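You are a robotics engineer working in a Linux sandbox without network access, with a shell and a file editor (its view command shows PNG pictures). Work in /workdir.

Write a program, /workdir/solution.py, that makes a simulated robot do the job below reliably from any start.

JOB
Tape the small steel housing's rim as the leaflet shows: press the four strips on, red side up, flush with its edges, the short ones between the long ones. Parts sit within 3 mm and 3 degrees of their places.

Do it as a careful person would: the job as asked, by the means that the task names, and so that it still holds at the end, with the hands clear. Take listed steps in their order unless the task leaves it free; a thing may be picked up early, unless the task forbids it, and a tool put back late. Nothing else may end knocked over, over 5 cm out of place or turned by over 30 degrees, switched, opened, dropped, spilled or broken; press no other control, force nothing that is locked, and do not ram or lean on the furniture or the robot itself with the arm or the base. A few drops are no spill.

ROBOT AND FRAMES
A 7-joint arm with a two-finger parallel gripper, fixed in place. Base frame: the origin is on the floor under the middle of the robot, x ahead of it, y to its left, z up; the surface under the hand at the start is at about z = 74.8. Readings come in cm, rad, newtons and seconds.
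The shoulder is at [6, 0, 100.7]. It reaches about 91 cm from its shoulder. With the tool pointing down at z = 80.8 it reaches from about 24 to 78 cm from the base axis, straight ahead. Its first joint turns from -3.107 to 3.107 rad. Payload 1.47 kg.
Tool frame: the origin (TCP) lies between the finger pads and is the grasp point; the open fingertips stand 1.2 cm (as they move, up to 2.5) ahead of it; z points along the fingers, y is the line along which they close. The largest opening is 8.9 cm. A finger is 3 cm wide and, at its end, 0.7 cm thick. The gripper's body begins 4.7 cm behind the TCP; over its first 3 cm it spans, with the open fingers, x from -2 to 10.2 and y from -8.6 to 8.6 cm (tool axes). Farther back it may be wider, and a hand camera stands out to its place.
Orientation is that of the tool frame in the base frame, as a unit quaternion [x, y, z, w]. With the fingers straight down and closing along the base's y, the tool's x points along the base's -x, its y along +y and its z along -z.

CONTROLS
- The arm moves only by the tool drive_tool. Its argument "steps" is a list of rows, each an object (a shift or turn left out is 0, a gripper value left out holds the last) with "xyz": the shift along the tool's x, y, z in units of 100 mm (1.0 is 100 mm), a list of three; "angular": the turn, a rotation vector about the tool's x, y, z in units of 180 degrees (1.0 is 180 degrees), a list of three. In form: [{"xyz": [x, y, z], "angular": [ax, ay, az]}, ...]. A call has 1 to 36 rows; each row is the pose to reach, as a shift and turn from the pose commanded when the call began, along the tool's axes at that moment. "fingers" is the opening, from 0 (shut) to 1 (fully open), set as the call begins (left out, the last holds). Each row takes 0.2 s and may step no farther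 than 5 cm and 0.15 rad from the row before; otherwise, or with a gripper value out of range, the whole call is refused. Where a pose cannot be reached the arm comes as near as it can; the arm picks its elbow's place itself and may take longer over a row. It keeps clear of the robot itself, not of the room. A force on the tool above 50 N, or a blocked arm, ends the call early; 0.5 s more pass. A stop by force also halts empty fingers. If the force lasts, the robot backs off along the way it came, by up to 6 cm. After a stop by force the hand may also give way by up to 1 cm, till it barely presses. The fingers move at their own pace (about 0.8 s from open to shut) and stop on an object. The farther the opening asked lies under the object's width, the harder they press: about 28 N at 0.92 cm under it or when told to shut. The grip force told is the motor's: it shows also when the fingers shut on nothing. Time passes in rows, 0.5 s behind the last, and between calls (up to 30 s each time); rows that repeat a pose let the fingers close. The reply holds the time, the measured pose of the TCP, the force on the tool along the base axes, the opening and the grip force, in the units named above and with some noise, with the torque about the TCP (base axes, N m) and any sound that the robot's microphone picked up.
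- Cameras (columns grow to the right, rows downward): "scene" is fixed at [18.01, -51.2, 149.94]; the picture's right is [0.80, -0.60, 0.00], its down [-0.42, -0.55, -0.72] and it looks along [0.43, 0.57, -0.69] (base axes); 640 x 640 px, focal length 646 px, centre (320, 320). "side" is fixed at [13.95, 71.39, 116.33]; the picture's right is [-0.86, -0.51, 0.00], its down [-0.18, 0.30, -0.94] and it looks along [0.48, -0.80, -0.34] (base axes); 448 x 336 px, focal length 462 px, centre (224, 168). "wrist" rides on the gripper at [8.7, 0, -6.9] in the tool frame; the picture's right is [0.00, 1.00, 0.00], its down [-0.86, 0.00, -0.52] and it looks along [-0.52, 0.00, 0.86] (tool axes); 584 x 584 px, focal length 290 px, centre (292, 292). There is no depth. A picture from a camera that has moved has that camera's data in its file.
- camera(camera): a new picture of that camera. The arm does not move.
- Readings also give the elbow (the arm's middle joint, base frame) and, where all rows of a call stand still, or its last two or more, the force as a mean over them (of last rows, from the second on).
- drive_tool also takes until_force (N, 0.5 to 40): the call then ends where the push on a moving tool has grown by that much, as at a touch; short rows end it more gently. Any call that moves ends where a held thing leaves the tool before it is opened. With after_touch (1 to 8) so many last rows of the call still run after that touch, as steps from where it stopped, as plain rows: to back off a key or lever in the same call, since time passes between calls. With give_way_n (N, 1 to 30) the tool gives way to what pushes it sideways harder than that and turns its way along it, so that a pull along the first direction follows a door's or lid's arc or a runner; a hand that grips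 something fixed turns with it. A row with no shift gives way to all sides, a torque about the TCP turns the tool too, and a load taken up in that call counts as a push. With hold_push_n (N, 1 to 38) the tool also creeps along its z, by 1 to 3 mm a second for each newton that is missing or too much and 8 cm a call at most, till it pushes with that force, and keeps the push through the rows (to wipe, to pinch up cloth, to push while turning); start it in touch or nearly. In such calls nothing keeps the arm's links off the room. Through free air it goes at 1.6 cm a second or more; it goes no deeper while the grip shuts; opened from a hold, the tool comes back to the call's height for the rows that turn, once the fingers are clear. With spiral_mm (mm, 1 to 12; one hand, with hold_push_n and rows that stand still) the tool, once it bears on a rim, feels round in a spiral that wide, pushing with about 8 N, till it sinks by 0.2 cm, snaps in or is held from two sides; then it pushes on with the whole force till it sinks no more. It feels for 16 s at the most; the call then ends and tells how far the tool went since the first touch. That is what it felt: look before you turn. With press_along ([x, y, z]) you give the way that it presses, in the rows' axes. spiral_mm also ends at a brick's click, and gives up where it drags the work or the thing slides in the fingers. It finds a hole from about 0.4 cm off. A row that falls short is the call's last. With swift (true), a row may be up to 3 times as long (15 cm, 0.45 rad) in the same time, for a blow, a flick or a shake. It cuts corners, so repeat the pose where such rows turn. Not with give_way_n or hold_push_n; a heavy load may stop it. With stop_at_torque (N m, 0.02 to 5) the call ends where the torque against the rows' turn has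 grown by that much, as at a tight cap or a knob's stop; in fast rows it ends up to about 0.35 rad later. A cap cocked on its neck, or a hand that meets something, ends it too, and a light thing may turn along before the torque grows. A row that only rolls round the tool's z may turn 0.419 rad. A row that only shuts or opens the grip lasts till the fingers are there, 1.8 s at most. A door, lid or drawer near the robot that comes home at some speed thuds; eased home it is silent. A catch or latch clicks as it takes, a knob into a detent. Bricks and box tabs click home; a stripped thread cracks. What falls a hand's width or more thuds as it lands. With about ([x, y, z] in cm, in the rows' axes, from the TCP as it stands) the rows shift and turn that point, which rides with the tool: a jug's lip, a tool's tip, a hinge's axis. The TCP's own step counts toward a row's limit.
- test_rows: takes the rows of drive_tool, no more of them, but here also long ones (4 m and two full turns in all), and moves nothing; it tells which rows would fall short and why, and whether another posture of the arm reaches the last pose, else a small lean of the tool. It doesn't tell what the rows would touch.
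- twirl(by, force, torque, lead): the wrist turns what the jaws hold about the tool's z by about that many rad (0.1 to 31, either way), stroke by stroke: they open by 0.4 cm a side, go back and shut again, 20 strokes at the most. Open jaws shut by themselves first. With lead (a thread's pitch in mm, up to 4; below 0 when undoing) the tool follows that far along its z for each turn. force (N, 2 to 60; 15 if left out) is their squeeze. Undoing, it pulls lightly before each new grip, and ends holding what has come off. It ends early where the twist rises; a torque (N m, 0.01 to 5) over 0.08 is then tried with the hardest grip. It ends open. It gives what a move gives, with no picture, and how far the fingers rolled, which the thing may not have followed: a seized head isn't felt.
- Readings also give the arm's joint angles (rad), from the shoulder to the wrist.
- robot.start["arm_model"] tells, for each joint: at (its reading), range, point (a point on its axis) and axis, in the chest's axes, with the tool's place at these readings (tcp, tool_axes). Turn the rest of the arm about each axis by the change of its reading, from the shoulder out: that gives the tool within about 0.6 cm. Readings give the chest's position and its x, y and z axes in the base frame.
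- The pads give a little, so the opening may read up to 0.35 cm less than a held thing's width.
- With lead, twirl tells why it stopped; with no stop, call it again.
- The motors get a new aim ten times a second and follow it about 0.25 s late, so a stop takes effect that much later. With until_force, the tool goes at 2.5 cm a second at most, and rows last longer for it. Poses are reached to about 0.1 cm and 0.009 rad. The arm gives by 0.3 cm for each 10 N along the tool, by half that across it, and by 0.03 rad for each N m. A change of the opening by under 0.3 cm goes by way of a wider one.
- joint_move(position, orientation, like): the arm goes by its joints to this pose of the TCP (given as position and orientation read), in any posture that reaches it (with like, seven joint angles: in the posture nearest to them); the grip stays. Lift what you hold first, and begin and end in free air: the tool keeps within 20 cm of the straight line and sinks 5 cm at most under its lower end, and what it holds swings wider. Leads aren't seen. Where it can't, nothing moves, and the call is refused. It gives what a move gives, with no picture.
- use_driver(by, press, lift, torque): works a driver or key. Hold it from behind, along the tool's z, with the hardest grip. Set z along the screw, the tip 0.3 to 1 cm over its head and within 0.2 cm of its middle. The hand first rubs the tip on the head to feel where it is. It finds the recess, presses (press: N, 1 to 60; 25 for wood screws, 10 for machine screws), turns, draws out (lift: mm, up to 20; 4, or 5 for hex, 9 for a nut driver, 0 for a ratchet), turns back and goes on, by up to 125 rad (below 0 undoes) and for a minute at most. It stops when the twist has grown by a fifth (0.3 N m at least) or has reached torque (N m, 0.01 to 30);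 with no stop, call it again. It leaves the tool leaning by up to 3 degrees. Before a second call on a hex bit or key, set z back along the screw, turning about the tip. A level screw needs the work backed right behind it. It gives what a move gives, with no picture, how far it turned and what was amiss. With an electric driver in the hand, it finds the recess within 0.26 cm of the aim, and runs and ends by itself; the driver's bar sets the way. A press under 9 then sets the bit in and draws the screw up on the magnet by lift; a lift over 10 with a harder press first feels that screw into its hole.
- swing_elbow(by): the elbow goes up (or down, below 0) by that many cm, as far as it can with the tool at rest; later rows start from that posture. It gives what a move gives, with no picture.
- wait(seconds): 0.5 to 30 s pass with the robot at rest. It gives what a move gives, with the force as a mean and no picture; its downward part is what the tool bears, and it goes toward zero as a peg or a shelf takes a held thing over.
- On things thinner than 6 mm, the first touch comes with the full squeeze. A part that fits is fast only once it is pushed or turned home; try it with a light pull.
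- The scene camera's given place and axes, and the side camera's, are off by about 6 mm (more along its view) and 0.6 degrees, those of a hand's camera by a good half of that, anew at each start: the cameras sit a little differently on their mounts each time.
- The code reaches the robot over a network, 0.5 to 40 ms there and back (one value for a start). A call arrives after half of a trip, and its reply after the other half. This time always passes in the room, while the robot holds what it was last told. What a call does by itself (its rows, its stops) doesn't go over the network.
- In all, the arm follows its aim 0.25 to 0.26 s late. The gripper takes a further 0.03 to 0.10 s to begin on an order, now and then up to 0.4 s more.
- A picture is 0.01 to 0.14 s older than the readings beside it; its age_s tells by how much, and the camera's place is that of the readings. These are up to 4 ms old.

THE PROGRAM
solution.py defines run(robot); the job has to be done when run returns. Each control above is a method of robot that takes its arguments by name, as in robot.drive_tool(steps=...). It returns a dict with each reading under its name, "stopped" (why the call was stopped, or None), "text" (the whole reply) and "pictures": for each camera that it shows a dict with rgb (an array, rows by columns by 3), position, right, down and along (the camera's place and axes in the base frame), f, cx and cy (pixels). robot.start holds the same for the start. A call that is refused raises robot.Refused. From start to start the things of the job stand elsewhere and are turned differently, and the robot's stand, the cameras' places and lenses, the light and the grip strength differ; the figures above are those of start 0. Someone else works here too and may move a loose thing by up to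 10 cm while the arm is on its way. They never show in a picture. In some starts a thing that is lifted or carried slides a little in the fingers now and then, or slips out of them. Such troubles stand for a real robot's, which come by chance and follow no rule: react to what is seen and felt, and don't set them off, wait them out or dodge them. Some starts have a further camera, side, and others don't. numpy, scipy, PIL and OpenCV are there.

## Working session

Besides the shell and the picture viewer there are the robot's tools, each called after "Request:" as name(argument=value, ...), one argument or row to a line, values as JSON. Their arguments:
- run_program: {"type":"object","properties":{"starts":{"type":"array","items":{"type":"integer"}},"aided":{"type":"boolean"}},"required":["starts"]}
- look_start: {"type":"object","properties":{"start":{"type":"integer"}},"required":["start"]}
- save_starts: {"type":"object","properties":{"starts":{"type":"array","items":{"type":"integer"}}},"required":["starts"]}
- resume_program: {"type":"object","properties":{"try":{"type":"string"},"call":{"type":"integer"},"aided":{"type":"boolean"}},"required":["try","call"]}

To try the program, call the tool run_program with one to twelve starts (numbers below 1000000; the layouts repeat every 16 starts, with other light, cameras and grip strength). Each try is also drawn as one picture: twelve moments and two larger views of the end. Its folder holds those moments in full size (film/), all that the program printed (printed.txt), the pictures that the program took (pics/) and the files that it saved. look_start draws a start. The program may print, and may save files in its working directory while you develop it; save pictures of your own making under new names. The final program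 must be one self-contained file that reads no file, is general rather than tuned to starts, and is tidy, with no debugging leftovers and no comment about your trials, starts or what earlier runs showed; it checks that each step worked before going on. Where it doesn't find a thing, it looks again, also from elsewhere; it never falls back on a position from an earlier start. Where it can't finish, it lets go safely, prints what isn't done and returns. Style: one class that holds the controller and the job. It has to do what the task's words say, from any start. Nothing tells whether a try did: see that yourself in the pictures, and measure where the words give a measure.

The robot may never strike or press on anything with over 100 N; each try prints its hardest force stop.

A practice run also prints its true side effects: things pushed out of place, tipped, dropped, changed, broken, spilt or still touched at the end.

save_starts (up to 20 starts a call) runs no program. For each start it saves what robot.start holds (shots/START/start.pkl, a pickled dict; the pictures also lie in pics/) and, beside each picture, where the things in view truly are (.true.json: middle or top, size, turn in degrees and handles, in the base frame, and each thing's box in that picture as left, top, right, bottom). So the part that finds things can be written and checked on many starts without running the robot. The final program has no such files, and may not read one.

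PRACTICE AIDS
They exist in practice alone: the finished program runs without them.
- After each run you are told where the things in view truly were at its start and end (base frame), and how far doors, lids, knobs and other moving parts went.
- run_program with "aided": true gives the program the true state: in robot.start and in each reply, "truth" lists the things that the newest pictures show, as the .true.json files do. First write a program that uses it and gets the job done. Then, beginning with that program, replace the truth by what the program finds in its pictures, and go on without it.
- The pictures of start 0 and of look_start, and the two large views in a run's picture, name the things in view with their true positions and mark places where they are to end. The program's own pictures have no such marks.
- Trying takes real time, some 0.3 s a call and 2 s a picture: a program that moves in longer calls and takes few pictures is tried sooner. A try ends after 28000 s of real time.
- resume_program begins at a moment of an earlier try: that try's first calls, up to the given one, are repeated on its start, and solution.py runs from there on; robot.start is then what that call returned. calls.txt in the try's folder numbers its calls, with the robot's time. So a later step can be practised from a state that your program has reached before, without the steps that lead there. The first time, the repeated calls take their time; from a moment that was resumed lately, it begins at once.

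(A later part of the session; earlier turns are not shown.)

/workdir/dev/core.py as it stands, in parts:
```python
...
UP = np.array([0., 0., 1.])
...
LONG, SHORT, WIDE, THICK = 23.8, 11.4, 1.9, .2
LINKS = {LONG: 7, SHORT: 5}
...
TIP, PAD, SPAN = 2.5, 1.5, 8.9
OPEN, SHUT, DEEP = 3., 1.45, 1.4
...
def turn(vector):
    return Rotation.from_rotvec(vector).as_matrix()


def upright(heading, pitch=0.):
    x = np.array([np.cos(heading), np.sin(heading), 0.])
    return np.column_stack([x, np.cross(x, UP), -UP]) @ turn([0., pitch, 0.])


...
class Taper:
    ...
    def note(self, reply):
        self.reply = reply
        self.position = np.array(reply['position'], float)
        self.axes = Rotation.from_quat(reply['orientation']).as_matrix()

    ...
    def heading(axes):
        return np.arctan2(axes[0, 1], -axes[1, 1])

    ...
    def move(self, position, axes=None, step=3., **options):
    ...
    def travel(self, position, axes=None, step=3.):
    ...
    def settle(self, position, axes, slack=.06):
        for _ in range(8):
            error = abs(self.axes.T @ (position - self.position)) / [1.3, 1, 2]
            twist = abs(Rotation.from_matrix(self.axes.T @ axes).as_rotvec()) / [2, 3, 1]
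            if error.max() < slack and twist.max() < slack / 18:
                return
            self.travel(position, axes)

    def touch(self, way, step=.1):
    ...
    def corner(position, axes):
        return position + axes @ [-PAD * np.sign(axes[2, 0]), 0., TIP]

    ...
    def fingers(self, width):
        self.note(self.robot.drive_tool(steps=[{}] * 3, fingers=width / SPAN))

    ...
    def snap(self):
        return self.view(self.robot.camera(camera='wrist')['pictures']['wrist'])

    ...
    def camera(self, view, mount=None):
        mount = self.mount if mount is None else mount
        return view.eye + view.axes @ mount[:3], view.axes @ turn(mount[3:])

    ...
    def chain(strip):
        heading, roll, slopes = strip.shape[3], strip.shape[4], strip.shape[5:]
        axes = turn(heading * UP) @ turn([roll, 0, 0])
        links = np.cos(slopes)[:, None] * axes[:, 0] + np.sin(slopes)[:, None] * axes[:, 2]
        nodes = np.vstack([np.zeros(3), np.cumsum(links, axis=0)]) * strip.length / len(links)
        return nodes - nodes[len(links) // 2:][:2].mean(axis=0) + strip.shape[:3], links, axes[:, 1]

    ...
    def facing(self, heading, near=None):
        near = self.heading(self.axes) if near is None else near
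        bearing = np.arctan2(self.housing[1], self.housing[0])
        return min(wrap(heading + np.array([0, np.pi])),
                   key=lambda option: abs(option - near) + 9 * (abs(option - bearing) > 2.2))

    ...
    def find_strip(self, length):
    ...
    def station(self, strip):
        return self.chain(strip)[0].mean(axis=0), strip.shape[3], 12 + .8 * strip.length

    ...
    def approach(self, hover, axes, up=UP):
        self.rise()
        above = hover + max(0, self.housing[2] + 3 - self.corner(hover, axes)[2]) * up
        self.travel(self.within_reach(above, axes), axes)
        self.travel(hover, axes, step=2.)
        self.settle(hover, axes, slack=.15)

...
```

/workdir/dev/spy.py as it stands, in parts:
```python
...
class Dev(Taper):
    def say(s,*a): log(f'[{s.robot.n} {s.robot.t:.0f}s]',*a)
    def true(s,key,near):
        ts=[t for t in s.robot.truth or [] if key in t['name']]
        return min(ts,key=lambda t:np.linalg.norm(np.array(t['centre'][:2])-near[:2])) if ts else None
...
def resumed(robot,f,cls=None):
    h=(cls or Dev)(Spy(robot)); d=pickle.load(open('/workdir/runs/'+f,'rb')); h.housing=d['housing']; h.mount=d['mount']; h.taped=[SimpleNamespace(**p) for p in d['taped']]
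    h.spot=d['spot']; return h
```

```bash
cd /workdir; cat dev/e21.py; echo ------; cat dev/e23.py; for r in 027 028 030 031 032 033; do echo == $r; cat runs/${r}_*/log.txt | cut -c1-170 | head -30; done
```

```text
class X(Dev):
    def st(s,tag):
        s.snap(); t=s.true('strip',s.position); s.say(tag,s.corner(s.position,s.axes),t['centre'],t['yaw'],t['tilt'],t['foot_top_z'],'w',s.reply['width'],s.reply['gripper_force'],'F',s.reply.get('mean force',s.reply['force']))
    def F(s):
        s.note(s.robot.wait(seconds=.5)); return np.array(s.reply.get('mean force',s.reply['force']))
    def taut(s,way,lim=1.8):
        o=[]
        for k in range(14):
            f=s.F()@way; o.append(round(float(f),1))
            if f>lim: break
            s.move(s.position-.07*way,step=.1)
        s.say(o); s.st('taut')
    def ruck(s,strip,pitch=.26):
        nodes=s.chain(strip)[0]; 
        head=s.facing(strip.shape[3]); x=upright(head)[:,0]
        if (nodes[-1]-nodes[0])@x<0: nodes=nodes[::-1]
        way=x; axes=upright(head,pitch)
        if axes[2,0]>0: axes=upright(head,-pitch)
        local=axes.T@s.corner(np.zeros(3),axes); across=np.cross(way,UP)
        def pose(p,tilt=0.):
            R=turn(tilt*across)@axes; return p-R@local,R
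        n=LINKS[strip.length]; seg=strip.length/n
        s.fingers(.5)
        for k,run in enumerate(DABS):
            p=nodes[-1]-run*way+TIP*UP
            (s.travel if k else s.approach)(p+1.5*UP,upright(head)); s.move(p+.1*UP,step=.4); s.note(s.robot.drive_tool(steps=[{}]*6,hold_push_n=25.)); s.say('dab',s.reply['force']); s.travel(s.position+2*UP)
        pin=nodes[0]+1.6*way-THICK*UP
        s.fingers(OPEN); s.travel(*pose(pin+1.5*UP)); s.settle(*pose(pin+1.5*UP),slack=.11); s.touch(-2.5*UP,step=.15)
        s.move(s.position+.07*UP); s.fingers(1.5); s.st('pinched')
        p0=s.corner(s.position,s.axes)
        stub=seg-1.6; free=FREE*seg; h=free*.26
        def tilted(h,t): return pose(h-stub*(turn(t*across)@way),t)
        def hinge(h,ell,slack=0): return p0+h*UP+(stub+ell-np.sqrt(ell**2-h*h)+slack)*way
        s.move(*tilted(hinge(h,free-seg*.5,.05),0),step=.1); s.st('lift'); s.taut(way)
        s.move(*tilted(hinge(1.5,free,.15),.35),step=.1); s.st('tilted'); s.taut(way)
        d=SLACK*free
        s.move(*tilted(hinge(1.5,free,d),.35),step=.1); s.st('pushed')
        s.move(*pose(p0+d*way+.5*UP),step=.2); s.st('level')
        s.touch(-1*UP); s.st('landed'); s.note(s.robot.drive_tool(steps=[{}]*4,hold_push_n=5.)); s.st('pushed')
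        s.fingers(OPEN); s.st('open'); s.move(s.position+4*UP); s.st('up'); s.note(s.robot.wait(seconds=10)); s.st('later'); s.robot.camera(camera='scene')
def run(robot):
  try:
    h=resumed(robot,FILE,X); h.fingers(OPEN); h.hints[L].append((h.spot,h.heading(h.axes),32.))
    strip=h.find_strip(L); h.ruck(strip); h.hints[L].append(h.station(strip)); strip=h.find_strip(L)
    hold=h.pick(strip)
    for i in range(8): h.move(h.position+.3*UP,step=.2); h.F(); h.st('pull')
    h.rise(10); h.st('up')
  except Exception as e: print(repr(e))
------
class X(Dev):
    def st(s,tag):
        s.snap(); t=s.true('strip',s.position); s.say(tag,s.corner(s.position,s.axes),t['centre'],t['tilt'],t['foot_top_z'],'w',s.reply['width'],s.reply['gripper_force'],'F',s.reply.get('mean force',s.reply['force']))
    def F(s):
        s.note(s.robot.wait(seconds=1.)); return np.array(s.reply.get('mean force',s.reply['force']))
    def setup(s):
        s.snap(); t=s.true('short',np.array([46.,-5])); s.c=np.array(t['centre']); s.head=np.radians(t['yaw']+180); s.way=upright(s.head)[:,0]; s.R=upright(s.head,.26)
        if s.R[2,0]>0: s.R=upright(s.head,-.26)
        s.off=s.corner(np.zeros(3),s.R)
    def pinch(s):
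        s.setup(); pin=s.c-4.2*s.way; pin[2]=74
        s.fingers(OPEN); s.move(pin+2.5*UP-s.off,s.R); s.touch(-3*UP,step=.15); s.move(s.position+.07*UP); s.fingers(1.5); s.st('pinched'); s.p0=s.position.copy()
    def drag(s,tag,d,n=5):
        p=s.position.copy(); o=[]
        for k in range(1,n+1): s.move(p+d*k/n,s.R,step=.1); o.append(s.F()[1:].round(1).tolist())
        s.say(tag,o); s.st('   ')
    def dab(s,run,f):
        s.fingers(OPEN); s.move(s.position+3*UP); s.setup(); s.fingers(.5); p=s.c+run*s.way; p[2]=74.2+TIP; s.move(p+1.5*UP,upright(s.head)); s.move(p+.1*UP,step=.4)
        s.note(s.robot.drive_tool(steps=[{}]*6,hold_push_n=f)); s.say('dab',run,s.reply['force']); s.move(s.position+3*UP)
    def peelall(s):
        o=[]
        for r in np.arange(.5,11,.5):
            s.move(s.p0+r*(.29*s.way+.71*UP),s.R,step=.2); o.append(s.F()[2].round(1))
        s.say('peel',np.array(o)); s.st('peeled')

    def probe(s,tag,h):
        ell=9.12-2.28
        s.move(s.p0+h*UP+(ell-np.sqrt(ell**2-h*h)+.25+.25*h)*s.way,s.R,step=.1); s.st(tag+f' at {h}'); o=[]
        for k in range(12):
            s.move(s.position-.1*s.way,s.R,step=.1); f=s.F(); o.append(f[1:].round(1).tolist())
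            if f[1]>2: break
        s.say('    pull',o); s.st('    ')
def run(robot):
  try:
    h=resumed(robot,FILE,X); h.fingers(OPEN); h.move(np.array([46.,-12,88]),upright(np.pi/2))
    for f,runs in ((0,()),(12.,(4.4,)),(25.,(4.4,)),(25.,(4.4,2.3))):
        for r in runs: h.dab(r,f)
        h.pinch(); h.p0=h.p0+.05*UP
        for z in (.5,1.2): h.probe(f'dab {f} {runs}',z)
        h.move(np.r_[h.position[:2],h.p0[2]+.15],step=.3)
  except Exception as e: print(repr(e))
== 027
[7 283s] find at [-16.62 -16.1   -5.  ] [(11.4, 1.0, 1.0)]
[7 283s] strip [ -9.72 -16.11  -7.96] [89. -0.  1. -1.  0. -1.]
[13 294s] touch corner [46.18 -9.21 74.01] [46.3, -4.9, 74.1] -91.0 0 [74.0, 74.2] w 2.97 0.0 F [-1.0, 0.0, 0.4]
[15 295s] eased corner [46.2  -9.19 74.1 ] [46.3, -4.9, 74.1] -91.0 0 [74.0, 74.2] w 2.97 0.0 F [0.4, 0.7, -0.9]
[17 296s] pinched corner [46.18 -9.18 74.07] [46.3, -4.9, 74.1] -91.0 0 [74.0, 74.2] w 1.9 9.8 F [-1.3, -0.38, -0.22]
[19 298s] lift 0.25 corner [46.15 -8.87 75.26] [46.3, -4.8, 74.7] -91.0 0 [74.0, 75.5] w 1.9 10.1 F [0.0, -2.4, 0.5]
[21 300s] lift 0.5 corner [46.18 -8.12 76.31] [46.3, -4.4, 75.3] -91.0 8 [74.0, 76.6] w 1.9 9.5 F [-1.4, 0.5, 0.6]
[23 302s] lift 0.75 corner [46.19 -7.79 77.54] [46.3, -4.2, 75.9] -91.0 44 [74.0, 77.8] w 1.9 9.6 F [-0.6, -0.5, -0.2]
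[25 303s] lift 1.0 corner [46.27 -7.27 78.69] [46.3, -3.9, 76.5] -91.0 54 [74.0, 78.9] w 1.9 9.5 F [-2.3, 0.5, -0.2]
[28 305s] down 0.60 corner [46.24 -6.85 77.68] [46.3, -3.7, 75.9] -91.0 32 [74.0, 77.9] w 1.9 9.7 F [0.0, -0.2, -0.4]
[30 306s] down 0.45 corner [46.23 -7.17 76.95] [46.3, -3.9, 75.6] -91.0 12 [74.0, 77.2] w 1.9 8.8 F [2.0, -0.4, 0.2]
[32 308s] down 0.30 corner [46.21 -7.59 76.16] [46.3, -4.1, 75.2] -91.0 0 [74.0, 76.4] w 1.9 9.4 F [1.6, -2.0, 1.8]
[34 310s] down 0.15 corner [46.19 -8.17 75.65] [46.3, -4.4, 75.0] -91.0 0 [74.0, 76.0] w 1.9 10.0 F [-4.3, -7.5, 10.8]
[36 311s] down 0.00 corner [46.16 -7.63 74.17] [46.3, -4.9, 74.1] -91.0 0 [74.0, 74.3] w 1.52 1.8 F [-3.4, -4.2, 8.1]
[39 313s] landed corner [46.15 -7.45 74.2 ] [46.3, -4.9, 74.1] -91.0 0 [74.0, 74.3] w 1.47 0.0 F [-0.8, 0.7, 0.9]
[41 315s] pushed corner [46.19 -7.44 74.17] [46.3, -4.9, 74.1] -91.0 0 [74.0, 74.3] w 1.56 1.9 F [-3.41, -1.34, 7.51]
[43 317s] open corner [46.17 -7.45 74.2 ] [46.3, -4.9, 74.1] -91.0 0 [74.0, 74.3] w 2.97 0.2 F [-0.34, 0.19, 0.33]
[45 318s] up corner [46.19 -7.23 77.74] [46.3, -4.9, 74.1] -91.0 0 [74.0, 74.3] w 2.97 0.0 F [-0.3, 0.1, 0.3]
[47 328s] later corner [46.2  -7.24 77.72] [46.3, -4.9, 74.1] -91.0 0 [74.0, 74.3] w 2.97 0.0 F [0.05, -0.06, 0.03]
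[56 336s] find at [ -9.72 -16.11  -7.96] [(11.4, 1.0, 1.0)]
[56 336s] strip [ -9.81 -16.05  -8.01] [89.  1. -3.  0. -0. -0.]
== 028
[7 283s] find at [-16.62 -16.1   -5.  ] [(11.4, 1.0, 1.0)]
[7 283s] strip [ -9.71 -16.09  -8.05] [89.  2.  0. -1. -0.  0.]
[13 293s] touch corner [46.14 -8.92 74.  ] [46.3, -4.9, 74.1] -91.0 0 [74.0, 74.2] w 2.97 0.0 F [-0.7, 0.0, 0.5]
[16 295s] pinched corner [46.18 -9.01 74.09] [46.3, -4.9, 74.1] -91.0 0 [74.0, 74.2] w 1.87 9.9 F [-0.43, 0.13, 0.02]
[18 299s] lift corner [46.17 -7.6  77.35] [46.3, -4.2, 75.8] -92.0 43 [74.0, 77.6] w 1.87 8.8 F [0.7, 0.6, -0.7]
[20 300s] down 0.58 corner [46.16 -8.03 77.21] [46.3, -4.4, 75.7] -91.0 36 [74.0, 77.5] w 1.87 9.3 F [-0.5, -0.3, 0.7]
[22 301s] down 0.40 corner [46.18 -8.44 76.29] [46.3, -4.6, 75.3] -91.0 25 [74.0, 76.5] w 1.87 8.8 F [-0.9, -0.1, -0.3]
[24 303s] down 0.23 corner [46.2  -8.74 75.38] [46.3, -4.7, 74.8] -91.0 10 [74.0, 75.6] w 1.87 9.3 F [-1.9, 0.6, 0.1]
[26 305s] tilted corner [ 46.26 -11.61  74.31] [46.4, -4.6, 74.6] -91.0 9 [74.0, 75.3] w 1.82 8.0 F [-0.3, 0.5, 0.0]
[28 307s] pushed corner [ 46.04 -10.45  74.18] [46.1, -3.4, 74.6] -90.0 8 [74.0, 75.1] w 1.82 9.0 F [0.2, 0.5, -0.2]
[30 309s] level corner [46.15 -7.89 74.71] [46.2, -3.8, 74.5] -91.0 1 [74.0, 74.9] w 1.82 8.7 F [-0.3, -1.3, 0.4]
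[33 312s] landed corner [46.22 -7.93 74.18] [46.3, -3.8, 74.1] -91.0 1 [74.0, 74.3] w 1.82 8.1 F [0.7, -0.6, 0.7]
[35 313s] pushed corner [46.22 -7.93 74.09] [46.3, -3.8, 74.1] -91.0 0 [74.0, 74.2] w 1.82 9.2 F [-2.64, 1.07, 4.58]
[37 315s] open corner [46.21 -7.93 74.09] [46.3, -3.8, 74.1] -91.0 0 [74.0, 74.2] w 2.99 0.1 F [-0.03, -0.03, -0.05]
[39 316s] up corner [46.22 -7.91 78.03] [46.3, -3.8, 74.1] -91.0 0 [74.0, 74.2] w 2.99 0.1 F [-0.8, -0.4, 0.2]
[41 327s] later corner [46.22 -7.9  78.04] [46.3, -3.8, 74.1] -91.0 0 [74.0, 74.2] w 2.99 0.0 F [-0.03, 0.02, -0.01]
[50 334s] find at [ -9.71 -16.09  -8.03] [(11.4, 0.99, 1.0)]
[50 334s] strip [-10.88 -16.07  -7.95] [89.  1.  0. -0.  0. -1.]
== 030
[7 283s] find at [-16.62 -16.1   -5.  ] [(11.4, 1.0, 1.0)]
[7 283s] strip [ -9.71 -16.09  -8.04] [89.  2.  0. -1. -0. -0.]
[19 302s] touch [46.32 -8.87 73.99] [46.3, -4.9, 74.1] -91.0 0 [74.0, 74.2] w 2.99 0.1 F [-0.7, -0.1, 0.2]
[22 304s] pinched [46.19 -8.86 74.04] [46.3, -4.9, 74.1] -91.0 0 [74.0, 74.2] w 1.9 10.1 F [-1.84, 0.06, 1.53]
[24 307s] lift [46.25 -7.76 76.99] [46.3, -4.4, 75.7] -91.0 34 [74.0, 77.3] w 1.9 10.4 F [-3.5, -0.1, -0.4]
[27 311s] tilted [ 46.11 -10.9   74.46] [46.2, -4.0, 74.7] -90.0 10 [74.0, 75.4] w 1.9 8.7 F [-0.7, 0.3, 0.0]
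[57 340s] [np.float64(-0.0), np.float64(-0.4), np.float64(0.2), np.float64(0.1), np.float64(0.2), np.float64(-0.2), np.float64(0.2), np.float64(0.0), np.float64(0.1), np.
[58 340s] taut [ 46.08 -12.18  74.35] [46.2, -5.3, 74.6] -90.0 9 [74.0, 75.3] w 1.9 9.0 F [-0.39, -0.11, 0.08]
[60 343s] pushed [ 46.13 -10.56  74.44] [46.3, -3.7, 74.7] -91.0 10 [74.0, 75.4] w 1.9 9.2 F [-0.1, 0.5, 0.2]
[62 345s] level [46.26 -7.67 74.63] [46.3, -3.7, 74.5] -90.0 6 [74.0, 74.9] w 1.9 8.6 F [-0.2, -0.1, -1.0]
[65 348s] landed [46.24 -7.71 74.1 ] [46.3, -3.7, 74.2] -90.0 0 [74.0, 74.4] w 1.9 9.0 F [0.8, 0.3, -1.0]
[67 349s] pushed [46.25 -7.72 74.04] [46.3, -3.7, 74.1] -90.0 0 [74.0, 74.2] w 1.9 9.7 F [-0.73, 0.38, 4.11]
[69 351s] open [46.31 -7.7  74.  ] [46.3, -3.7, 74.1] -90.0 0 [74.0, 74.2] w 3.03 0.0 F [0.86, 0.13, 3.04]
[71 352s] up [46.29 -7.67 77.84] [46.3, -3.7, 74.1] -90.0 0 [74.0, 74.2] w 3.03 0.1 F [0.6, -0.1, 0.0]
[73 362s] later [46.3  -7.68 77.83] [46.3, -3.7, 74.1] -90.0 0 [74.0, 74.2] w 3.03 0.1 F [0.05, 0.07, 0.05]
[82 370s] find at [ -9.71 -16.09  -8.03] [(11.4, 1.0, 1.0)]
[82 370s] strip [-11.   -16.07  -8.06] [90.  0. -1.  0.  0. -1.]
== 031
[10 290s] pinched [46.15 -9.16 74.06] [46.3, -4.9, 74.1] 0 [74.0, 74.2] w 1.9 9.6 F [-0.93, -0.13, -0.06]
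[12 293s] dab 0 () at 0.5 [46.31 -8.74 74.66] [46.3, -4.7, 74.5] 21 [74.0, 75.0] w 1.9 10.0 F [-0.7, 0.3, -0.4]
[26 312s]     pull [[-0.2, 0.0], [-0.1, -0.1], [1.9, -0.2], [-0.6, 0.1], [-0.1, 0.1], [-0.9, 0.1], [2.1, -0.3]]
[27 312s]      [46.15 -9.4  74.63] [46.2, -5.2, 74.4] 6 [74.0, 74.8] w 1.9 9.1 F [-1.87, 2.12, -0.29]
[29 315s] dab 0 () at 1.2 [46.15 -8.75 75.38] [46.2, -4.9, 74.9] 0 [74.0, 75.8] w 1.9 10.1 F [-3.2, -2.5, 1.5]
[43 333s]     pull [[-2.4, 2.2], [-1.9, 1.4], [-0.1, 0.1], [-0.2, 0.1], [0.2, -0.3], [0.9, -0.3], [2.6, -0.6]]
[44 333s]      [46.21 -9.25 75.25] [46.2, -5.1, 74.8] 12 [74.0, 75.6] w 1.83 9.1 F [0.52, 2.65, -0.62]
[52 344s] dab 4.4 [-4.9, 0.1, 11.7]
[61 357s] pinched [46.28 -9.37 74.03] [46.2, -5.2, 74.3] 8 [74.0, 74.5] w 1.93 10.8 F [-0.42, -0.15, 0.45]
[63 359s] dab 12.0 (4.4,) at 0.5 [46.27 -9.01 74.55] [46.2, -5.0, 74.8] 12 [74.0, 75.6] w 1.93 10.9 F [0.7, 0.2, -0.2]
[87 389s]     pull [[-0.2, 0.0], [0.4, -0.1], [0.9, -0.2], [0.8, 0.1], [0.3, -0.2], [0.2, -0.3], [-0.2, -0.2], [0.4, -0.0], [-0.3, 0.0], [0.6, 0.0], [-0.1, -0.1], [-0.3, 
[88 389s]      [ 46.34 -10.22  74.56] [46.3, -6.0, 74.4] 14 [74.0, 74.9] w 1.86 11.1 F [0.17, -0.3, -0.01]
[90 393s] dab 12.0 (4.4,) at 1.2 [46.22 -8.71 75.24] [46.2, -5.0, 75.1] 56 [74.0, 76.2] w 1.86 11.6 F [1.7, 0.1, 1.3]
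[114 423s]     pull [[-0.4, -0.0], [-0.2, -0.0], [-0.2, -0.1], [-0.2, 0.1], [-0.3, -0.2], [-0.3, 0.1], [-0.2, -0.1], [-0.1, -0.3], [0.1, 0.0], [-0.1, -0.1], [0.6, 0.0], [
[115 423s]      [46.23 -9.89 75.15] [46.2, -5.6, 74.7] 10 [74.0, 75.5] w 1.86 11.1 F [0.0, -0.18, -0.09]
[123 433s] dab 4.4 [-10.4, 1.2, 25.8]
   !! 124 434.4 stopped in row 3: the held thing left the tool; the commanded pose is  [46.14, -1.29, 77.85]
[132 446s] pinched [46.24 -9.93 74.03] [46.2, -5.7, 74.1] 0 [74.0, 74.2] w 1.87 8.6 F [-0.69, -0.15, 1.03]
[134 448s] dab 25.0 (4.4,) at 0.5 [46.23 -9.84 74.64] [46.2, -5.7, 74.4] 0 [74.0, 74.9] w 1.87 9.5 F [-2.7, -6.0, 1.8]
[142 458s]     pull [[-4.9, 1.1], [-1.7, 0.1], [-1.0, 0.3], [2.2, -0.4]]
[143 458s]      [46.29 -9.86 74.66] [46.2, -5.7, 74.5] 7 [74.0, 74.9] w 1.87 9.0 F [-1.95, 2.17, -0.4]
[145 461s] dab 25.0 (4.4,) at 1.2 [46.28 -9.47 75.39] [46.2, -5.5, 74.8] 0 [74.0, 75.6] w 1.87 9.3 F [0.1, -2.6, 1.3]
[155 474s]     pull [[-1.9, 1.3], [-1.8, 0.8], [-0.3, -0.1], [0.8, -0.2], [2.8, -0.5]]
[156 474s]      [46.28 -9.8  75.19] [46.2, -5.6, 74.7] 10 [74.0, 75.4] w 1.87 9.3 F [-0.36, 2.83, -0.54]
[164 485s] dab 4.4 [-8.6, -0.2, 24.4]
   !! 165 486.0 stopped in row 3: the held thing left the tool; the commanded pose is  [46.08, -1.29, 77.4]
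[172 494s] dab 2.3 [-8.7, 1.0, 22.7]
[181 506s] pinched [46.3  -9.79 74.11] [46.2, -5.6, 74.1] 0 [74.0, 74.2] w 1.8 7.1 F [-0.69, -0.37, 0.74]
[183 508s] dab 25.0 (4.4, 2.3) at 0.5 [46.27 -9.71 74.6 ] [46.2, -5.6, 74.4] 0 [74.0, 74.8] w 1.8 7.1 F [-0.9, -5.6, 0.7]
[191 519s]     pull [[-4.0, 0.6], [-2.6, 0.3], [-0.2, 0.0], [2.2, -0.4]]
== 032
[7 283s] find at [-16.62 -16.1   -5.  ] [(11.4, 1.0, 1.0)]
[7 283s] strip [ -9.69 -16.1   -8.04] [89.  1.  0. -1. -0.  0. -0.]
[12 293s] dab [-3.7, -0.3, 25.1]
   !! 13 293.9 stopped in row 3: the held thing left the tool; the commanded pose is  [45.81, 0.35, 77.21]
[20 303s] touch [46.22 -9.12 73.98] [46.3, -4.9, 74.1] -91.0 0 [74.0, 74.2] w 2.98 0.2 F [-0.4, 0.3, -0.1]
[23 306s] pinched [46.17 -9.11 74.08] [46.3, -4.9, 74.1] -91.0 0 [74.0, 74.2] w 1.89 9.4 F [-0.98, -0.12, -0.22]
[25 309s] lift [46.17 -7.62 77.82] [46.3, -4.1, 76.0] -92.0 47 [74.0, 78.0] w 1.89 8.8 F [0.5, 0.2, -0.7]
[28 313s] tilted [ 46.08 -11.28  74.74] [46.3, -4.2, 74.9] -91.0 12 [74.0, 75.7] w 1.86 8.0 F [-0.6, -0.5, 0.2]
[58 343s] [0.1, 0.1, 0.1, 0.1, 0.3, 0.0, -0.3, 0.3, 0.1, 0.3, 0.1, 0.2, 0.1, -0.2, -0.1]
[59 343s] taut [ 45.97 -12.53  74.56] [46.1, -5.4, 74.8] -91.0 10 [74.0, 75.5] w 1.86 8.0 F [0.36, -0.11, 0.0]
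[61 346s] pushed [ 46.11 -10.82  74.87] [46.2, -3.8, 74.9] -91.0 12 [74.0, 75.8] w 1.86 8.0 F [0.9, -0.1, 0.6]
[63 347s] level [46.25 -7.97 74.5 ] [46.4, -3.7, 74.4] -91.0 0 [74.0, 74.7] w 1.8 8.0 F [-0.3, -0.3, -0.1]
[66 350s] landed [46.29 -7.98 74.09] [46.4, -3.8, 74.1] -91.0 0 [74.0, 74.2] w 1.83 8.2 F [-0.4, 1.4, 0.7]
[68 351s] pushed [46.3  -7.98 74.08] [46.4, -3.8, 74.1] -91.0 0 [74.0, 74.2] w 1.83 7.8 F [-2.15, 0.39, 5.32]
[70 353s] open [46.29 -7.98 74.08] [46.4, -3.8, 74.1] -91.0 0 [74.0, 74.2] w 3.01 0.0 F [0.05, -0.06, -0.05]
[72 354s] up [46.22 -7.96 77.89] [46.4, -3.8, 74.1] -91.0 0 [74.0, 74.2] w 3.01 0.0 F [-0.2, 0.1, 0.7]
[74 365s] later [46.21 -7.95 77.87] [46.4, -3.8, 74.1] -91.0 0 [74.0, 74.2] w 3.01 0.0 F [-0.13, 0.0, 0.04]
[83 372s] find at [ -9.69 -16.1   -8.03] [(11.4, 1.0, 1.0)]
[83 372s] strip [-10.92 -15.96  -8.06] [89.  0. -1.  0. -0. -0.  0.]
== 033
[7 283s] find at [-16.62 -16.1   -5.  ] [(11.4, 1.0, 1.0)]
[7 283s] strip [ -9.69 -16.09  -8.04] [89.  2.  0. -1. -0. -0. -0.]
[12 293s] dab [-7.9, -0.5, 25.8]
[21 304s] pinched [46.17 -8.96 74.04] [46.3, -4.9, 74.1] -91.0 0 [74.0, 74.3] w 1.89 11.1 F [1.13, -0.19, 0.87]
[23 309s] lift [46.17 -8.59 75.82] [46.3, -4.8, 75.1] -91.0 22 [74.0, 76.1] w 1.89 10.0 F [0.4, 1.2, -0.3]
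[30 316s] [0.9, 0.4, 0.3, 2.7]
[31 316s] taut [46.17 -8.75 75.78] [46.2, -4.8, 75.0] -91.0 15 [74.0, 76.1] w 1.89 10.3 F [0.0, 2.7, -0.97]
[33 319s] tilted [ 46.15 -11.65  75.11] [46.3, -4.7, 74.9] -91.0 12 [74.0, 75.7] w 1.89 10.1 F [0.3, 0.1, 0.3]
[61 347s] [-0.1, 0.1, 0.1, -0.2, -0.0, -0.1, 0.3, 0.1, -0.1, 0.2, 0.2, 0.1, 0.2, 0.2]
[62 347s] taut [ 46.01 -12.64  75.13] [46.2, -5.7, 74.9] -91.0 12 [74.0, 75.7] w 1.89 9.9 F [-0.3, -0.1, 0.3]
[64 352s] pushed [ 46.19 -10.59  75.03] [46.3, -3.7, 74.8] -91.0 12 [74.0, 75.7] w 1.89 9.9 F [0.1, 0.8, 0.1]
[66 353s] level [46.18 -7.78 74.5 ] [46.3, -3.8, 74.4] -91.0 4 [74.0, 74.8] w 1.89 9.2 F [-0.5, 0.9, -0.4]
[69 356s] landed [46.21 -7.82 74.07] [46.3, -3.8, 74.2] -91.0 0 [74.0, 74.4] w 1.89 10.0 F [-0.3, -0.4, 0.9]
[71 358s] pushed [46.21 -7.82 74.04] [46.3, -3.8, 74.1] -91.0 0 [74.0, 74.2] w 1.89 9.3 F [-2.31, 1.32, 4.59]
[73 359s] open [46.2  -7.9  73.99] [46.3, -3.8, 74.1] -91.0 0 [74.0, 74.2] w 3.04 0.0 F [-1.42, 0.42, 2.16]
[75 360s] up [46.07 -7.86 77.92] [46.3, -3.8, 74.1] -91.0 0 [74.0, 74.2] w 3.04 0.0 F [0.2, -0.2, 0.2]
[77 371s] later [46.08 -7.86 77.91] [46.3, -3.8, 74.1] -91.0 0 [74.0, 74.2] w 3.04 0.1 F [-0.02, -0.04, -0.02]
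[86 378s] find at [ -9.69 -16.09  -8.03] [(11.4, 0.99, 1.0)]
[86 378s] strip [-10.88 -16.03  -8.09] [88.  0. -2.  0.  0. -0.  1.]
```

View /workdir/start0/pics/000_scene.png

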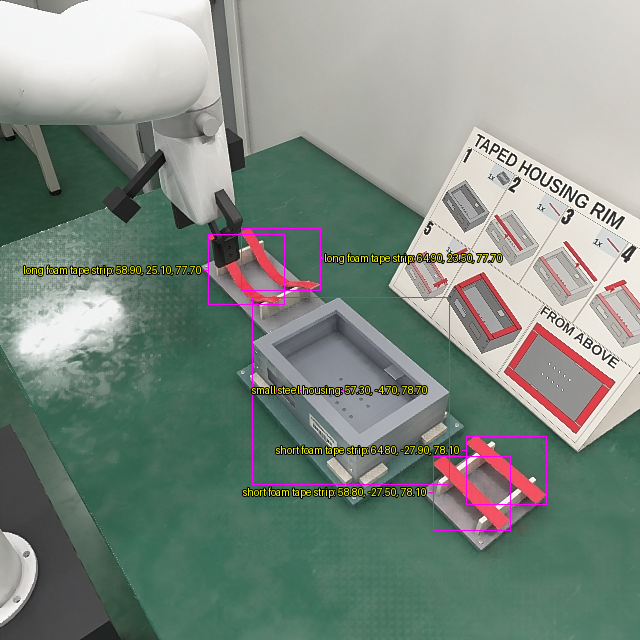

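```bash
cd /workdir; cat > dev/qs.py <<'EOF'
import numpy as np
from scipy.optimize import minimize
np.set_printoptions(precision=2,suppress=True,linewidth=200)
def solve(a,l,k,x,h,phi):
    n=len(a)
    def E(a):
        z=np.cumsum(np.sin(a)); return .5*k*np.sum(np.diff(np.r_[0,a,-phi])**2)+np.sum(z-np.sin(a)/2)
    cons=[dict(type='eq',fun=lambda a:[l*np.cos(a).sum()-(n*l-x),l*np.sin(a).sum()-h]),dict(type='ineq',fun=lambda a:np.cumsum(np.sin(a))[:-1])]
    return minimize(E,a,constraints=cons,method='SLSQP',options=dict(maxiter=200,ftol=1e-10)).x
def go(l,k,n,way,N=8):
    x,h,p=way[0]; a=np.full(n,np.arctan2(h,n*l-x))+np.linspace(-.1,.1,n); low=9
    for (w0,w1) in zip(way,way[1:]):
        for s in np.linspace(0,1,N+1):
            x,h,p=np.array(w0)*(1-s)+np.array(w1)*s; a=solve(a,l,k,x,h,p); low=min(low,l*np.sin(a[0]))
            if s==0 and w0 is way[0] or s==1: print('  ',np.array([x,h,p]),'slack %.2f'%(n*l-np.hypot(n*l-x,h)),np.degrees(a).round(0),l*np.cumsum(np.sin(a)),'low %.2f'%low)
if __name__=='__main__':
  for name,l,k in (('short',2.28,16),('long',3.4,5)):
    for n in ((3,) if name=='short' else (3,4,5)):
        for phi in (0,.4,.7):
            print(name,n,phi)
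            go(l,k,n,[(.7*l,1.75*l,0),(.7*l,1.75*l,phi),(.5*l,.8*l,phi),(.5*l,0,0)])
EOF
python dev/qs.py; ls runs/025_start7/*.pkl runs/025_start5/*.pkl; grep -n "DROP" -A4 runs/025_start7/log.txt runs/025_start5/log.txt | cut -c1-150 | head -20
```

```text
short 3 0
   [1.6  3.99 0.  ] slack 0.25 [16. 53. 43.] [0.62 2.44 3.99] low 0.62
   [1.6  3.99 0.  ] slack 0.25 [16. 53. 43.] [0.62 2.44 3.99] low 0.62
   [1.14 1.82 0.  ] slack 0.86 [ 9018. -9018.    53.] [0.71 0.   1.82] low -0.00
   [1.14 0.   0.  ] slack 1.14 [ 9000. -8955.   -37.] [-0.    1.61  0.23] low -0.00
short 3 0.4
   [1.6  3.99 0.  ] slack 0.25 [16. 53. 43.] [0.62 2.44 3.99] low 0.62
   [1.6  3.99 0.4 ] slack 0.25 [43. 53. 16.] [1.54 3.36 3.99] low 0.62
   [1.14 1.82 0.4 ] slack 0.86 [ 45.  30. -23.] [1.6  2.73 1.82] low 0.62
   [1.14 0.   0.  ] slack 1.14 [ 41.   0. -41.] [1.51 1.51 0.  ] low 0.62
short 3 0.7
   [1.6  3.99 0.  ] slack 0.25 [16. 53. 43.] [0.62 2.44 3.99] low 0.62
   [1.6  3.99 0.7 ] slack 0.25 [44. 52. 16.] [1.59 3.38 3.99] low 0.62
   [1.14 1.82 0.7 ] slack 0.86 [ 43.  31. -24.] [1.57 2.74 1.82] low 0.62
   [1.14 0.   0.  ] slack 1.14 [ 41.  -0. -41.] [1.51 1.51 0.  ] low 0.62
long 3 0
   [2.38 5.95 0.  ] slack 0.37 [15. 50. 46.] [0.89 3.5  5.95] low 0.89
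   [2.38 5.95 0.  ] slack 0.37 [15. 50. 46.] [0.89 3.5  5.95] low 0.89
   [1.7  2.72 0.  ] slack 1.28 [ 9378. -9378.    53.] [1.06 0.   2.72] low -0.00
   [1.7 0.  0. ] slack 1.70 [ 9360. -9319.   -41.] [0.   2.25 0.  ] low -0.00
long 3 0.4
   [2.38 5.95 0.  ] slack 0.37 [15. 50. 46.] [0.89 3.5  5.95] low 0.89
   [2.38 5.95 0.4 ] slack 0.37 [36. 57. 19.] [1.98 4.84 5.95] low 0.89
   [1.7  2.72 0.4 ] slack 1.28 [ 44.  31. -24.] [2.35 4.08 2.72] low 0.89
   [1.7 0.  0. ] slack 1.70 [ 41.  -0. -41.] [ 2.25  2.25 -0.  ] low 0.89
long 3 0.7
   [2.38 5.95 0.  ] slack 0.37 [15. 50. 46.] [0.89 3.5  5.95] low 0.89
   [2.38 5.95 0.7 ] slack 0.37 [41. 54. 16.] [2.25 4.99 5.95] low 0.89
   [1.7  2.72 0.7 ] slack 1.28 [ 42.  32. -24.] [2.29 4.1  2.72] low 0.89
   [1.7 0.  0. ] slack 1.70 [ 41.   0. -41.] [ 2.25  2.25 -0.  ] low 0.89
long 4 0
   [2.38 5.95 0.  ] slack 0.90 [-0. 15. 50. 46.] [-0.    0.89  3.5   5.95] low -0.00
   [2.38 5.95 0.  ] slack 0.90 [-0. 15. 50. 46.] [-0.    0.89  3.5   5.95] low -0.00
   [1.7  2.72 0.  ] slack 1.39 [  0.  18. -18.  53.] [0.   1.06 0.   2.72] low -0.00
   [1.7 0.  0. ] slack 1.70 [ 34.  23. -23. -34.] [ 1.89  3.23  1.89 -0.  ] low -0.00
long 4 0.4
   [2.38 5.95 0.  ] slack 0.90 [-0. 15. 50. 46.] [-0.    0.89  3.5   5.95] low -0.00
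   [2.38 5.95 0.4 ] slack 0.90 [-0. 36. 57. 19.] [-0.    1.98  4.84  5.95] low -0.00
   [1.7  2.72 0.4 ] slack 1.39 [ 29.  41.   8. -29.] [1.62 3.86 4.35 2.72] low -0.00
   [1.7 0.  0. ] slack 1.70 [ 34.  23. -23. -34.] [1.89 3.23 1.89 0.  ] low -0.00
long 4 0.7
   [2.38 5.95 0.  ] slack 0.90 [-0. 15. 50. 46.] [-0.    0.89  3.5   5.95] low -0.00
   [2.38 5.95 0.7 ] slack 0.90 [17. 51. 45. -1.] [1.01 3.64 6.03 5.95] low -0.00
   [1.7  2.72 0.7 ] slack 1.39 [ 27.  40.  12. -30.] [1.53 3.72 4.43 2.72] low -0.00
   [1.7 0.  0. ] slack 1.70 [ 34.  23. -23. -34.] [1.89 3.23 1.89 0.  ] low -0.00
long 5 0
   [2.38 5.95 0.  ] slack 1.22 [ 0. -0. 15. 50. 46.] [0.   0.   0.89 3.5  5.95] low 0.00
   [2.38 5.95 0.  ] slack 1.22 [ 0. -0. 15. 50. 46.] [0.   0.   0.89 3.5  5.95] low 0.00
   [1.7  2.72 0.  ] slack 1.46 [ -0.  -0.  18. -18.  53.] [-0.   -0.    1.06 -0.    2.72] low -0.00
   [1.7 0.  0. ] slack 1.70 [ 25.  32.  -0. -32. -25.] [ 1.45  3.27  3.27  1.45 -0.  ] low -0.00
long 5 0.4
   [2.38 5.95 0.  ] slack 1.22 [ 0. -0. 15. 50. 46.] [0.   0.   0.89 3.5  5.95] low 0.00
   [2.38 5.95 0.4 ] slack 1.22 [-0. -0. 36. 57. 19.] [-0.   -0.    1.98  4.84  5.95] low -0.00
   [1.7  2.72 0.4 ] slack 1.46 [ -0.  29.  41.   8. -29.] [-0.    1.62  3.86  4.35  2.72] low -0.00
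   [1.7 0.  0. ] slack 1.70 [ 25.  32.  -0. -32. -25.] [ 1.45  3.27  3.27  1.45 -0.  ] low -0.00
long 5 0.7
   [2.38 5.95 0.  ] slack 1.22 [ 0. -0. 15. 50. 46.] [0.   0.   0.89 3.5  5.95] low 0.00
   [2.38 5.95 0.7 ] slack 1.22 [-0. 17. 51. 45. -1.] [-0.    1.01  3.64  6.03  5.95] low -0.00
   [1.7  2.72 0.7 ] slack 1.46 [  0.  27.  40.  12. -30.] [0.   1.53 3.72 4.43 2.72] low -0.00
   [1.7 0.  0. ] slack 1.70 [ 25.  32.   0. -32. -25.] [1.45 3.27 3.27 1.45 0.  ] low -0.00
runs/025_start5/f_025.pkl
runs/025_start5/f_044.pkl
runs/025_start5/f_050.pkl
runs/025_start5/f_058.pkl
runs/025_start5/f_064.pkl
runs/025_start5/f_082.pkl
runs/025_start5/f_088.pkl
runs/025_start5/f_123.pkl
runs/025_start5/f_131.pkl
runs/025_start5/f_186.pkl
runs/025_start7/f_025.pkl
runs/025_start7/f_045.pkl
runs/025_start7/f_051.pkl
runs/025_start7/f_059.pkl
runs/025_start7/f_065.pkl
runs/025_start7/f_142.pkl
runs/025_start7/f_198.pklgrep: runs/025_start7/log.txt: No such file or directory
grep: runs/025_start5/log.txt: No such file or directory
```

```bash
cd /workdir; cat > dev/e24.py <<'EOF'
class X(Dev):
    def st(s,tag,pic=True):
        s.snap(); t=s.true('strip',s.position); s.say(tag,s.corner(s.position,s.axes),t['centre'],t['tilt'],t['foot_top_z'],'w',s.reply['width'],s.reply['gripper_force'],'F',s.reply.get('mean force',s.reply['force']))
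        if pic: s.robot.camera(camera='scene')
    def ruck(s,strip,pitch=.26):
        nodes=s.chain(strip)[0]
        head=s.facing(strip.shape[3]); x=upright(head)[:,0]
        if (nodes[-1]-nodes[0])@x<0: nodes=nodes[::-1]
        way=x; axes=upright(head,pitch)
        if axes[2,0]>0: axes=upright(head,-pitch)
        across=np.cross(way,UP)
        n=LINKS[strip.length]; l=strip.length/n
        s.fingers(.5)
        for k,run in enumerate(DABS):
            p=nodes[-1]-run*way+TIP*UP
            (s.travel if k else s.approach)(p+1.5*UP,upright(head)); s.move(p+.1*UP,step=.4); s.note(s.robot.drive_tool(steps=[{}]*6,hold_push_n=25.)); s.say('dab',s.reply['force']); s.travel(s.position+2*UP)
        off=s.corner(np.zeros(3),axes)
        pin=nodes[0]+(l-.7)*way-THICK*UP
        s.fingers(OPEN); s.approach(pin+1.5*UP-off,axes); s.settle(pin+1.5*UP-off,axes,slack=.11); s.touch(-2.5*UP,step=.15)
        s.move(s.position+.07*UP); s.fingers(1.5); s.st('pinched')
        J=nodes[0]+l*way; J[2]=s.corner(s.position,s.axes)[2]+.03
        arm=s.position-J; R0=s.axes
        def pose(x,h,t): R=turn(t*across); return J+l*(x*way+h*UP)+R@arm,R@R0
        for w in PATH:
            s.move(*pose(*w),step=.15); s.st(str(w))
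        s.touch(-1*UP); s.st('landed',False); s.note(s.robot.drive_tool(steps=[{}]*4,hold_push_n=5.)); s.st('pushed',False)
        s.fingers(OPEN); s.st('open',False); s.move(s.position+4*UP); s.st('up'); s.note(s.robot.wait(seconds=10)); s.st('later')
def run(robot):
  try:
    h=resumed(robot,FILE,X); h.fingers(OPEN); h.hints[L].append((h.spot,h.heading(h.axes),32.))
    strip=h.find_strip(L); h.ruck(strip); h.hints[L].append(h.station(strip)); strip=h.find_strip(L)
  except Exception as e: print(repr(e))
EOF
cat dev/core.py dev/spy.py dev/e24.py > solution.py; cat >> solution.py <<'EOF'
FILE='024_start9/f_197.pkl'; L=SHORT; DABS=(1.1,); PATH=[(.3,.9,0),(.55,1.4,0),(.7,1.75,0),(.75,1.7,.3),(.75,1.7,.6),(.65,1.3,.6),(.55,.8,.5),(.5,.2,0)]
EOF
```

```text
(no output)
```

Request:
resume_program(
  try="024_start9",
  call=189,
  aided=true,
)

```text
start 9: the program ran to its end; ended at 358 s after 73 calls; force stops 0; side effects: none; picture: runs/035_start9/film.png
truly, at the start (base frame, cm): long foam tape strip middle [63.9, 15.1, 77.7], turned -90.0 degrees; long foam tape strip middle [69.9, 13.5, 77.7], turned -90.0 degrees; short foam tape strip middle [63.8, -37.5, 78.1], turned -91.0 degrees; short foam tape strip middle [69.8, -37.9, 78.1], turned -89.0 degrees; small steel housing middle [62.3, -14.7, 78.7], turned -90.0 degrees
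truly, at the end (base frame, cm): long foam tape strip middle [55.3, -14.6, 82.3], turned -91.0 degrees; long foam tape strip middle [69.3, -14.5, 82.3], turned -90.0 degrees; short foam tape strip middle [46.4, -4.0, 74.1], turned -93.0 degrees; short foam tape strip middle [69.8, -37.9, 78.1], turned -89.0 degrees; small steel housing middle [62.4, -14.6, 78.7], turned -90.0 degrees; taping leaflet middle [88.2, -12.0, 87.3], turned -101.0 degrees
```

```bash
cd /workdir; cat runs/035_start9/log.txt | cut -c1-150; ls runs/035_start9/pics | grep scene | grep png; cat dev/mont.py
```

```text
[7 283s] find at [-16.62 -16.1   -5.  ] [(11.4, 1.0, 1.0)]
[7 283s] strip [ -9.7  -16.1   -8.02] [89.  1.  1. -1. -0. -0.  0.]
[12 293s] dab [-8.4, 1.0, 24.5]
[25 310s] pinched [46.18 -9.08 74.13] [46.3, -4.9, 74.1] 0 [74.0, 74.3] w 1.89 8.3 F [2.11, -0.4, -0.07]
[28 314s] (0.3, 0.9, 0) [46.15 -8.42 76.09] [46.3, -4.4, 75.1] 16 [74.0, 76.3] w 1.83 8.4 F [0.2, -0.4, -0.3]
[31 317s] (0.55, 1.4, 0) [46.1  -7.79 77.34] [46.2, -3.9, 75.8] 24 [74.0, 77.6] w 1.83 8.3 F [-0.6, 0.4, 0.3]
[34 319s] (0.7, 1.75, 0) [46.32 -7.47 78.2 ] [46.5, -3.8, 76.2] 29 [74.0, 78.4] w 1.83 8.3 F [0.9, -0.7, 0.6]
[37 321s] (0.75, 1.7, 0.3) [ 46.13 -10.35  77.68] [46.3, -3.7, 76.1] 27 [74.0, 78.1] w 1.83 8.6 F [0.5, -0.8, -0.4]
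[40 324s] (0.75, 1.7, 0.6) [ 46.26 -10.01  76.55] [46.4, -3.6, 76.0] 26 [74.0, 78.0] w 1.83 9.2 F [-0.1, -0.1, 0.3]
[43 326s] (0.65, 1.3, 0.6) [ 46.06 -10.42  75.65] [46.2, -3.7, 75.6] 20 [74.0, 77.1] w 1.83 8.8 F [0.4, 0.3, -0.4]
[46 328s] (0.55, 0.8, 0.5) [ 46.12 -10.46  74.79] [46.3, -3.5, 75.0] 13 [74.0, 75.9] w 1.83 8.1 F [0.2, -0.5, 0.4]
[49 330s] (0.5, 0.2, 0) [46.27 -8.1  74.77] [46.4, -4.0, 74.5] 2 [74.0, 75.0] w 1.83 8.5 F [-0.6, -0.8, 0.6]
[55 335s] landed [46.2  -8.09 74.05] [46.4, -4.0, 74.1] 0 [74.0, 74.2] w 1.87 8.6 F [0.5, -0.8, 0.0]
[57 337s] pushed [46.22 -8.09 74.04] [46.4, -4.0, 74.1] 0 [74.0, 74.2] w 1.87 8.4 F [-1.75, -0.2, 5.08]
[59 339s] open [46.21 -8.09 74.04] [46.4, -4.0, 74.1] 0 [74.0, 74.2] w 2.99 0.0 F [0.29, -0.03, 0.0]
[61 340s] up [46.21 -8.12 77.84] [46.4, -4.0, 74.1] 0 [74.0, 74.2] w 2.99 0.0 F [-0.2, 0.5, 0.7]
[64 350s] later [46.22 -8.11 77.82] [46.4, -4.0, 74.1] 0 [74.0, 74.2] w 2.99 0.0 F [0.0, -0.09, 0.04]
[73 358s] find at [ -9.7  -16.1   -8.02] [(11.4, 0.99, 1.0)]
[73 358s] strip [-10.71 -15.91  -8.04] [87.  0. -1.  0.  0. -0.  0.]
223_scene.png
251_scene.png
254_scene.png
257_scene.png
260_scene.png
263_scene.png
266_scene.png
269_scene.png
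272_scene.png
275_scene.png
287_scene.png
290_scene.png
import sys,cv2,numpy as np
# usage: mont.py out cols size files...
out,cols,size=sys.argv[1],int(sys.argv[2]),int(sys.argv[3]); ims=[]
for f in sys.argv[4:]:
    crop=None
    if '@' in f: f,c=f.split('@'); crop=list(map(int,c.split(',')))
    im=cv2.imread(f)
    if crop: im=im[crop[1]:crop[3],crop[0]:crop[2]]
    k=size/max(im.shape[:2]); im=cv2.resize(im,None,fx=k,fy=k,interpolation=cv2.INTER_CUBIC if k>1 else cv2.INTER_AREA)
    ims.append((im,f.split('/')[-1]))
Hh=max(i.shape[0] for i,_ in ims); W=max(i.shape[1] for i,_ in ims); o=[]
for im,n in ims:
    c=np.zeros((Hh,W,3),np.uint8); c[:im.shape[0],:im.shape[1]]=im; cv2.putText(c,n,(3,14),0,0.45,(0,255,255),1); o.append(c)
while len(o)%cols: o.append(np.zeros_like(o[0]))
cv2.imwrite(out,np.vstack([np.hstack(o[i:i+cols]) for i in range(0,len(o),cols)]))
```

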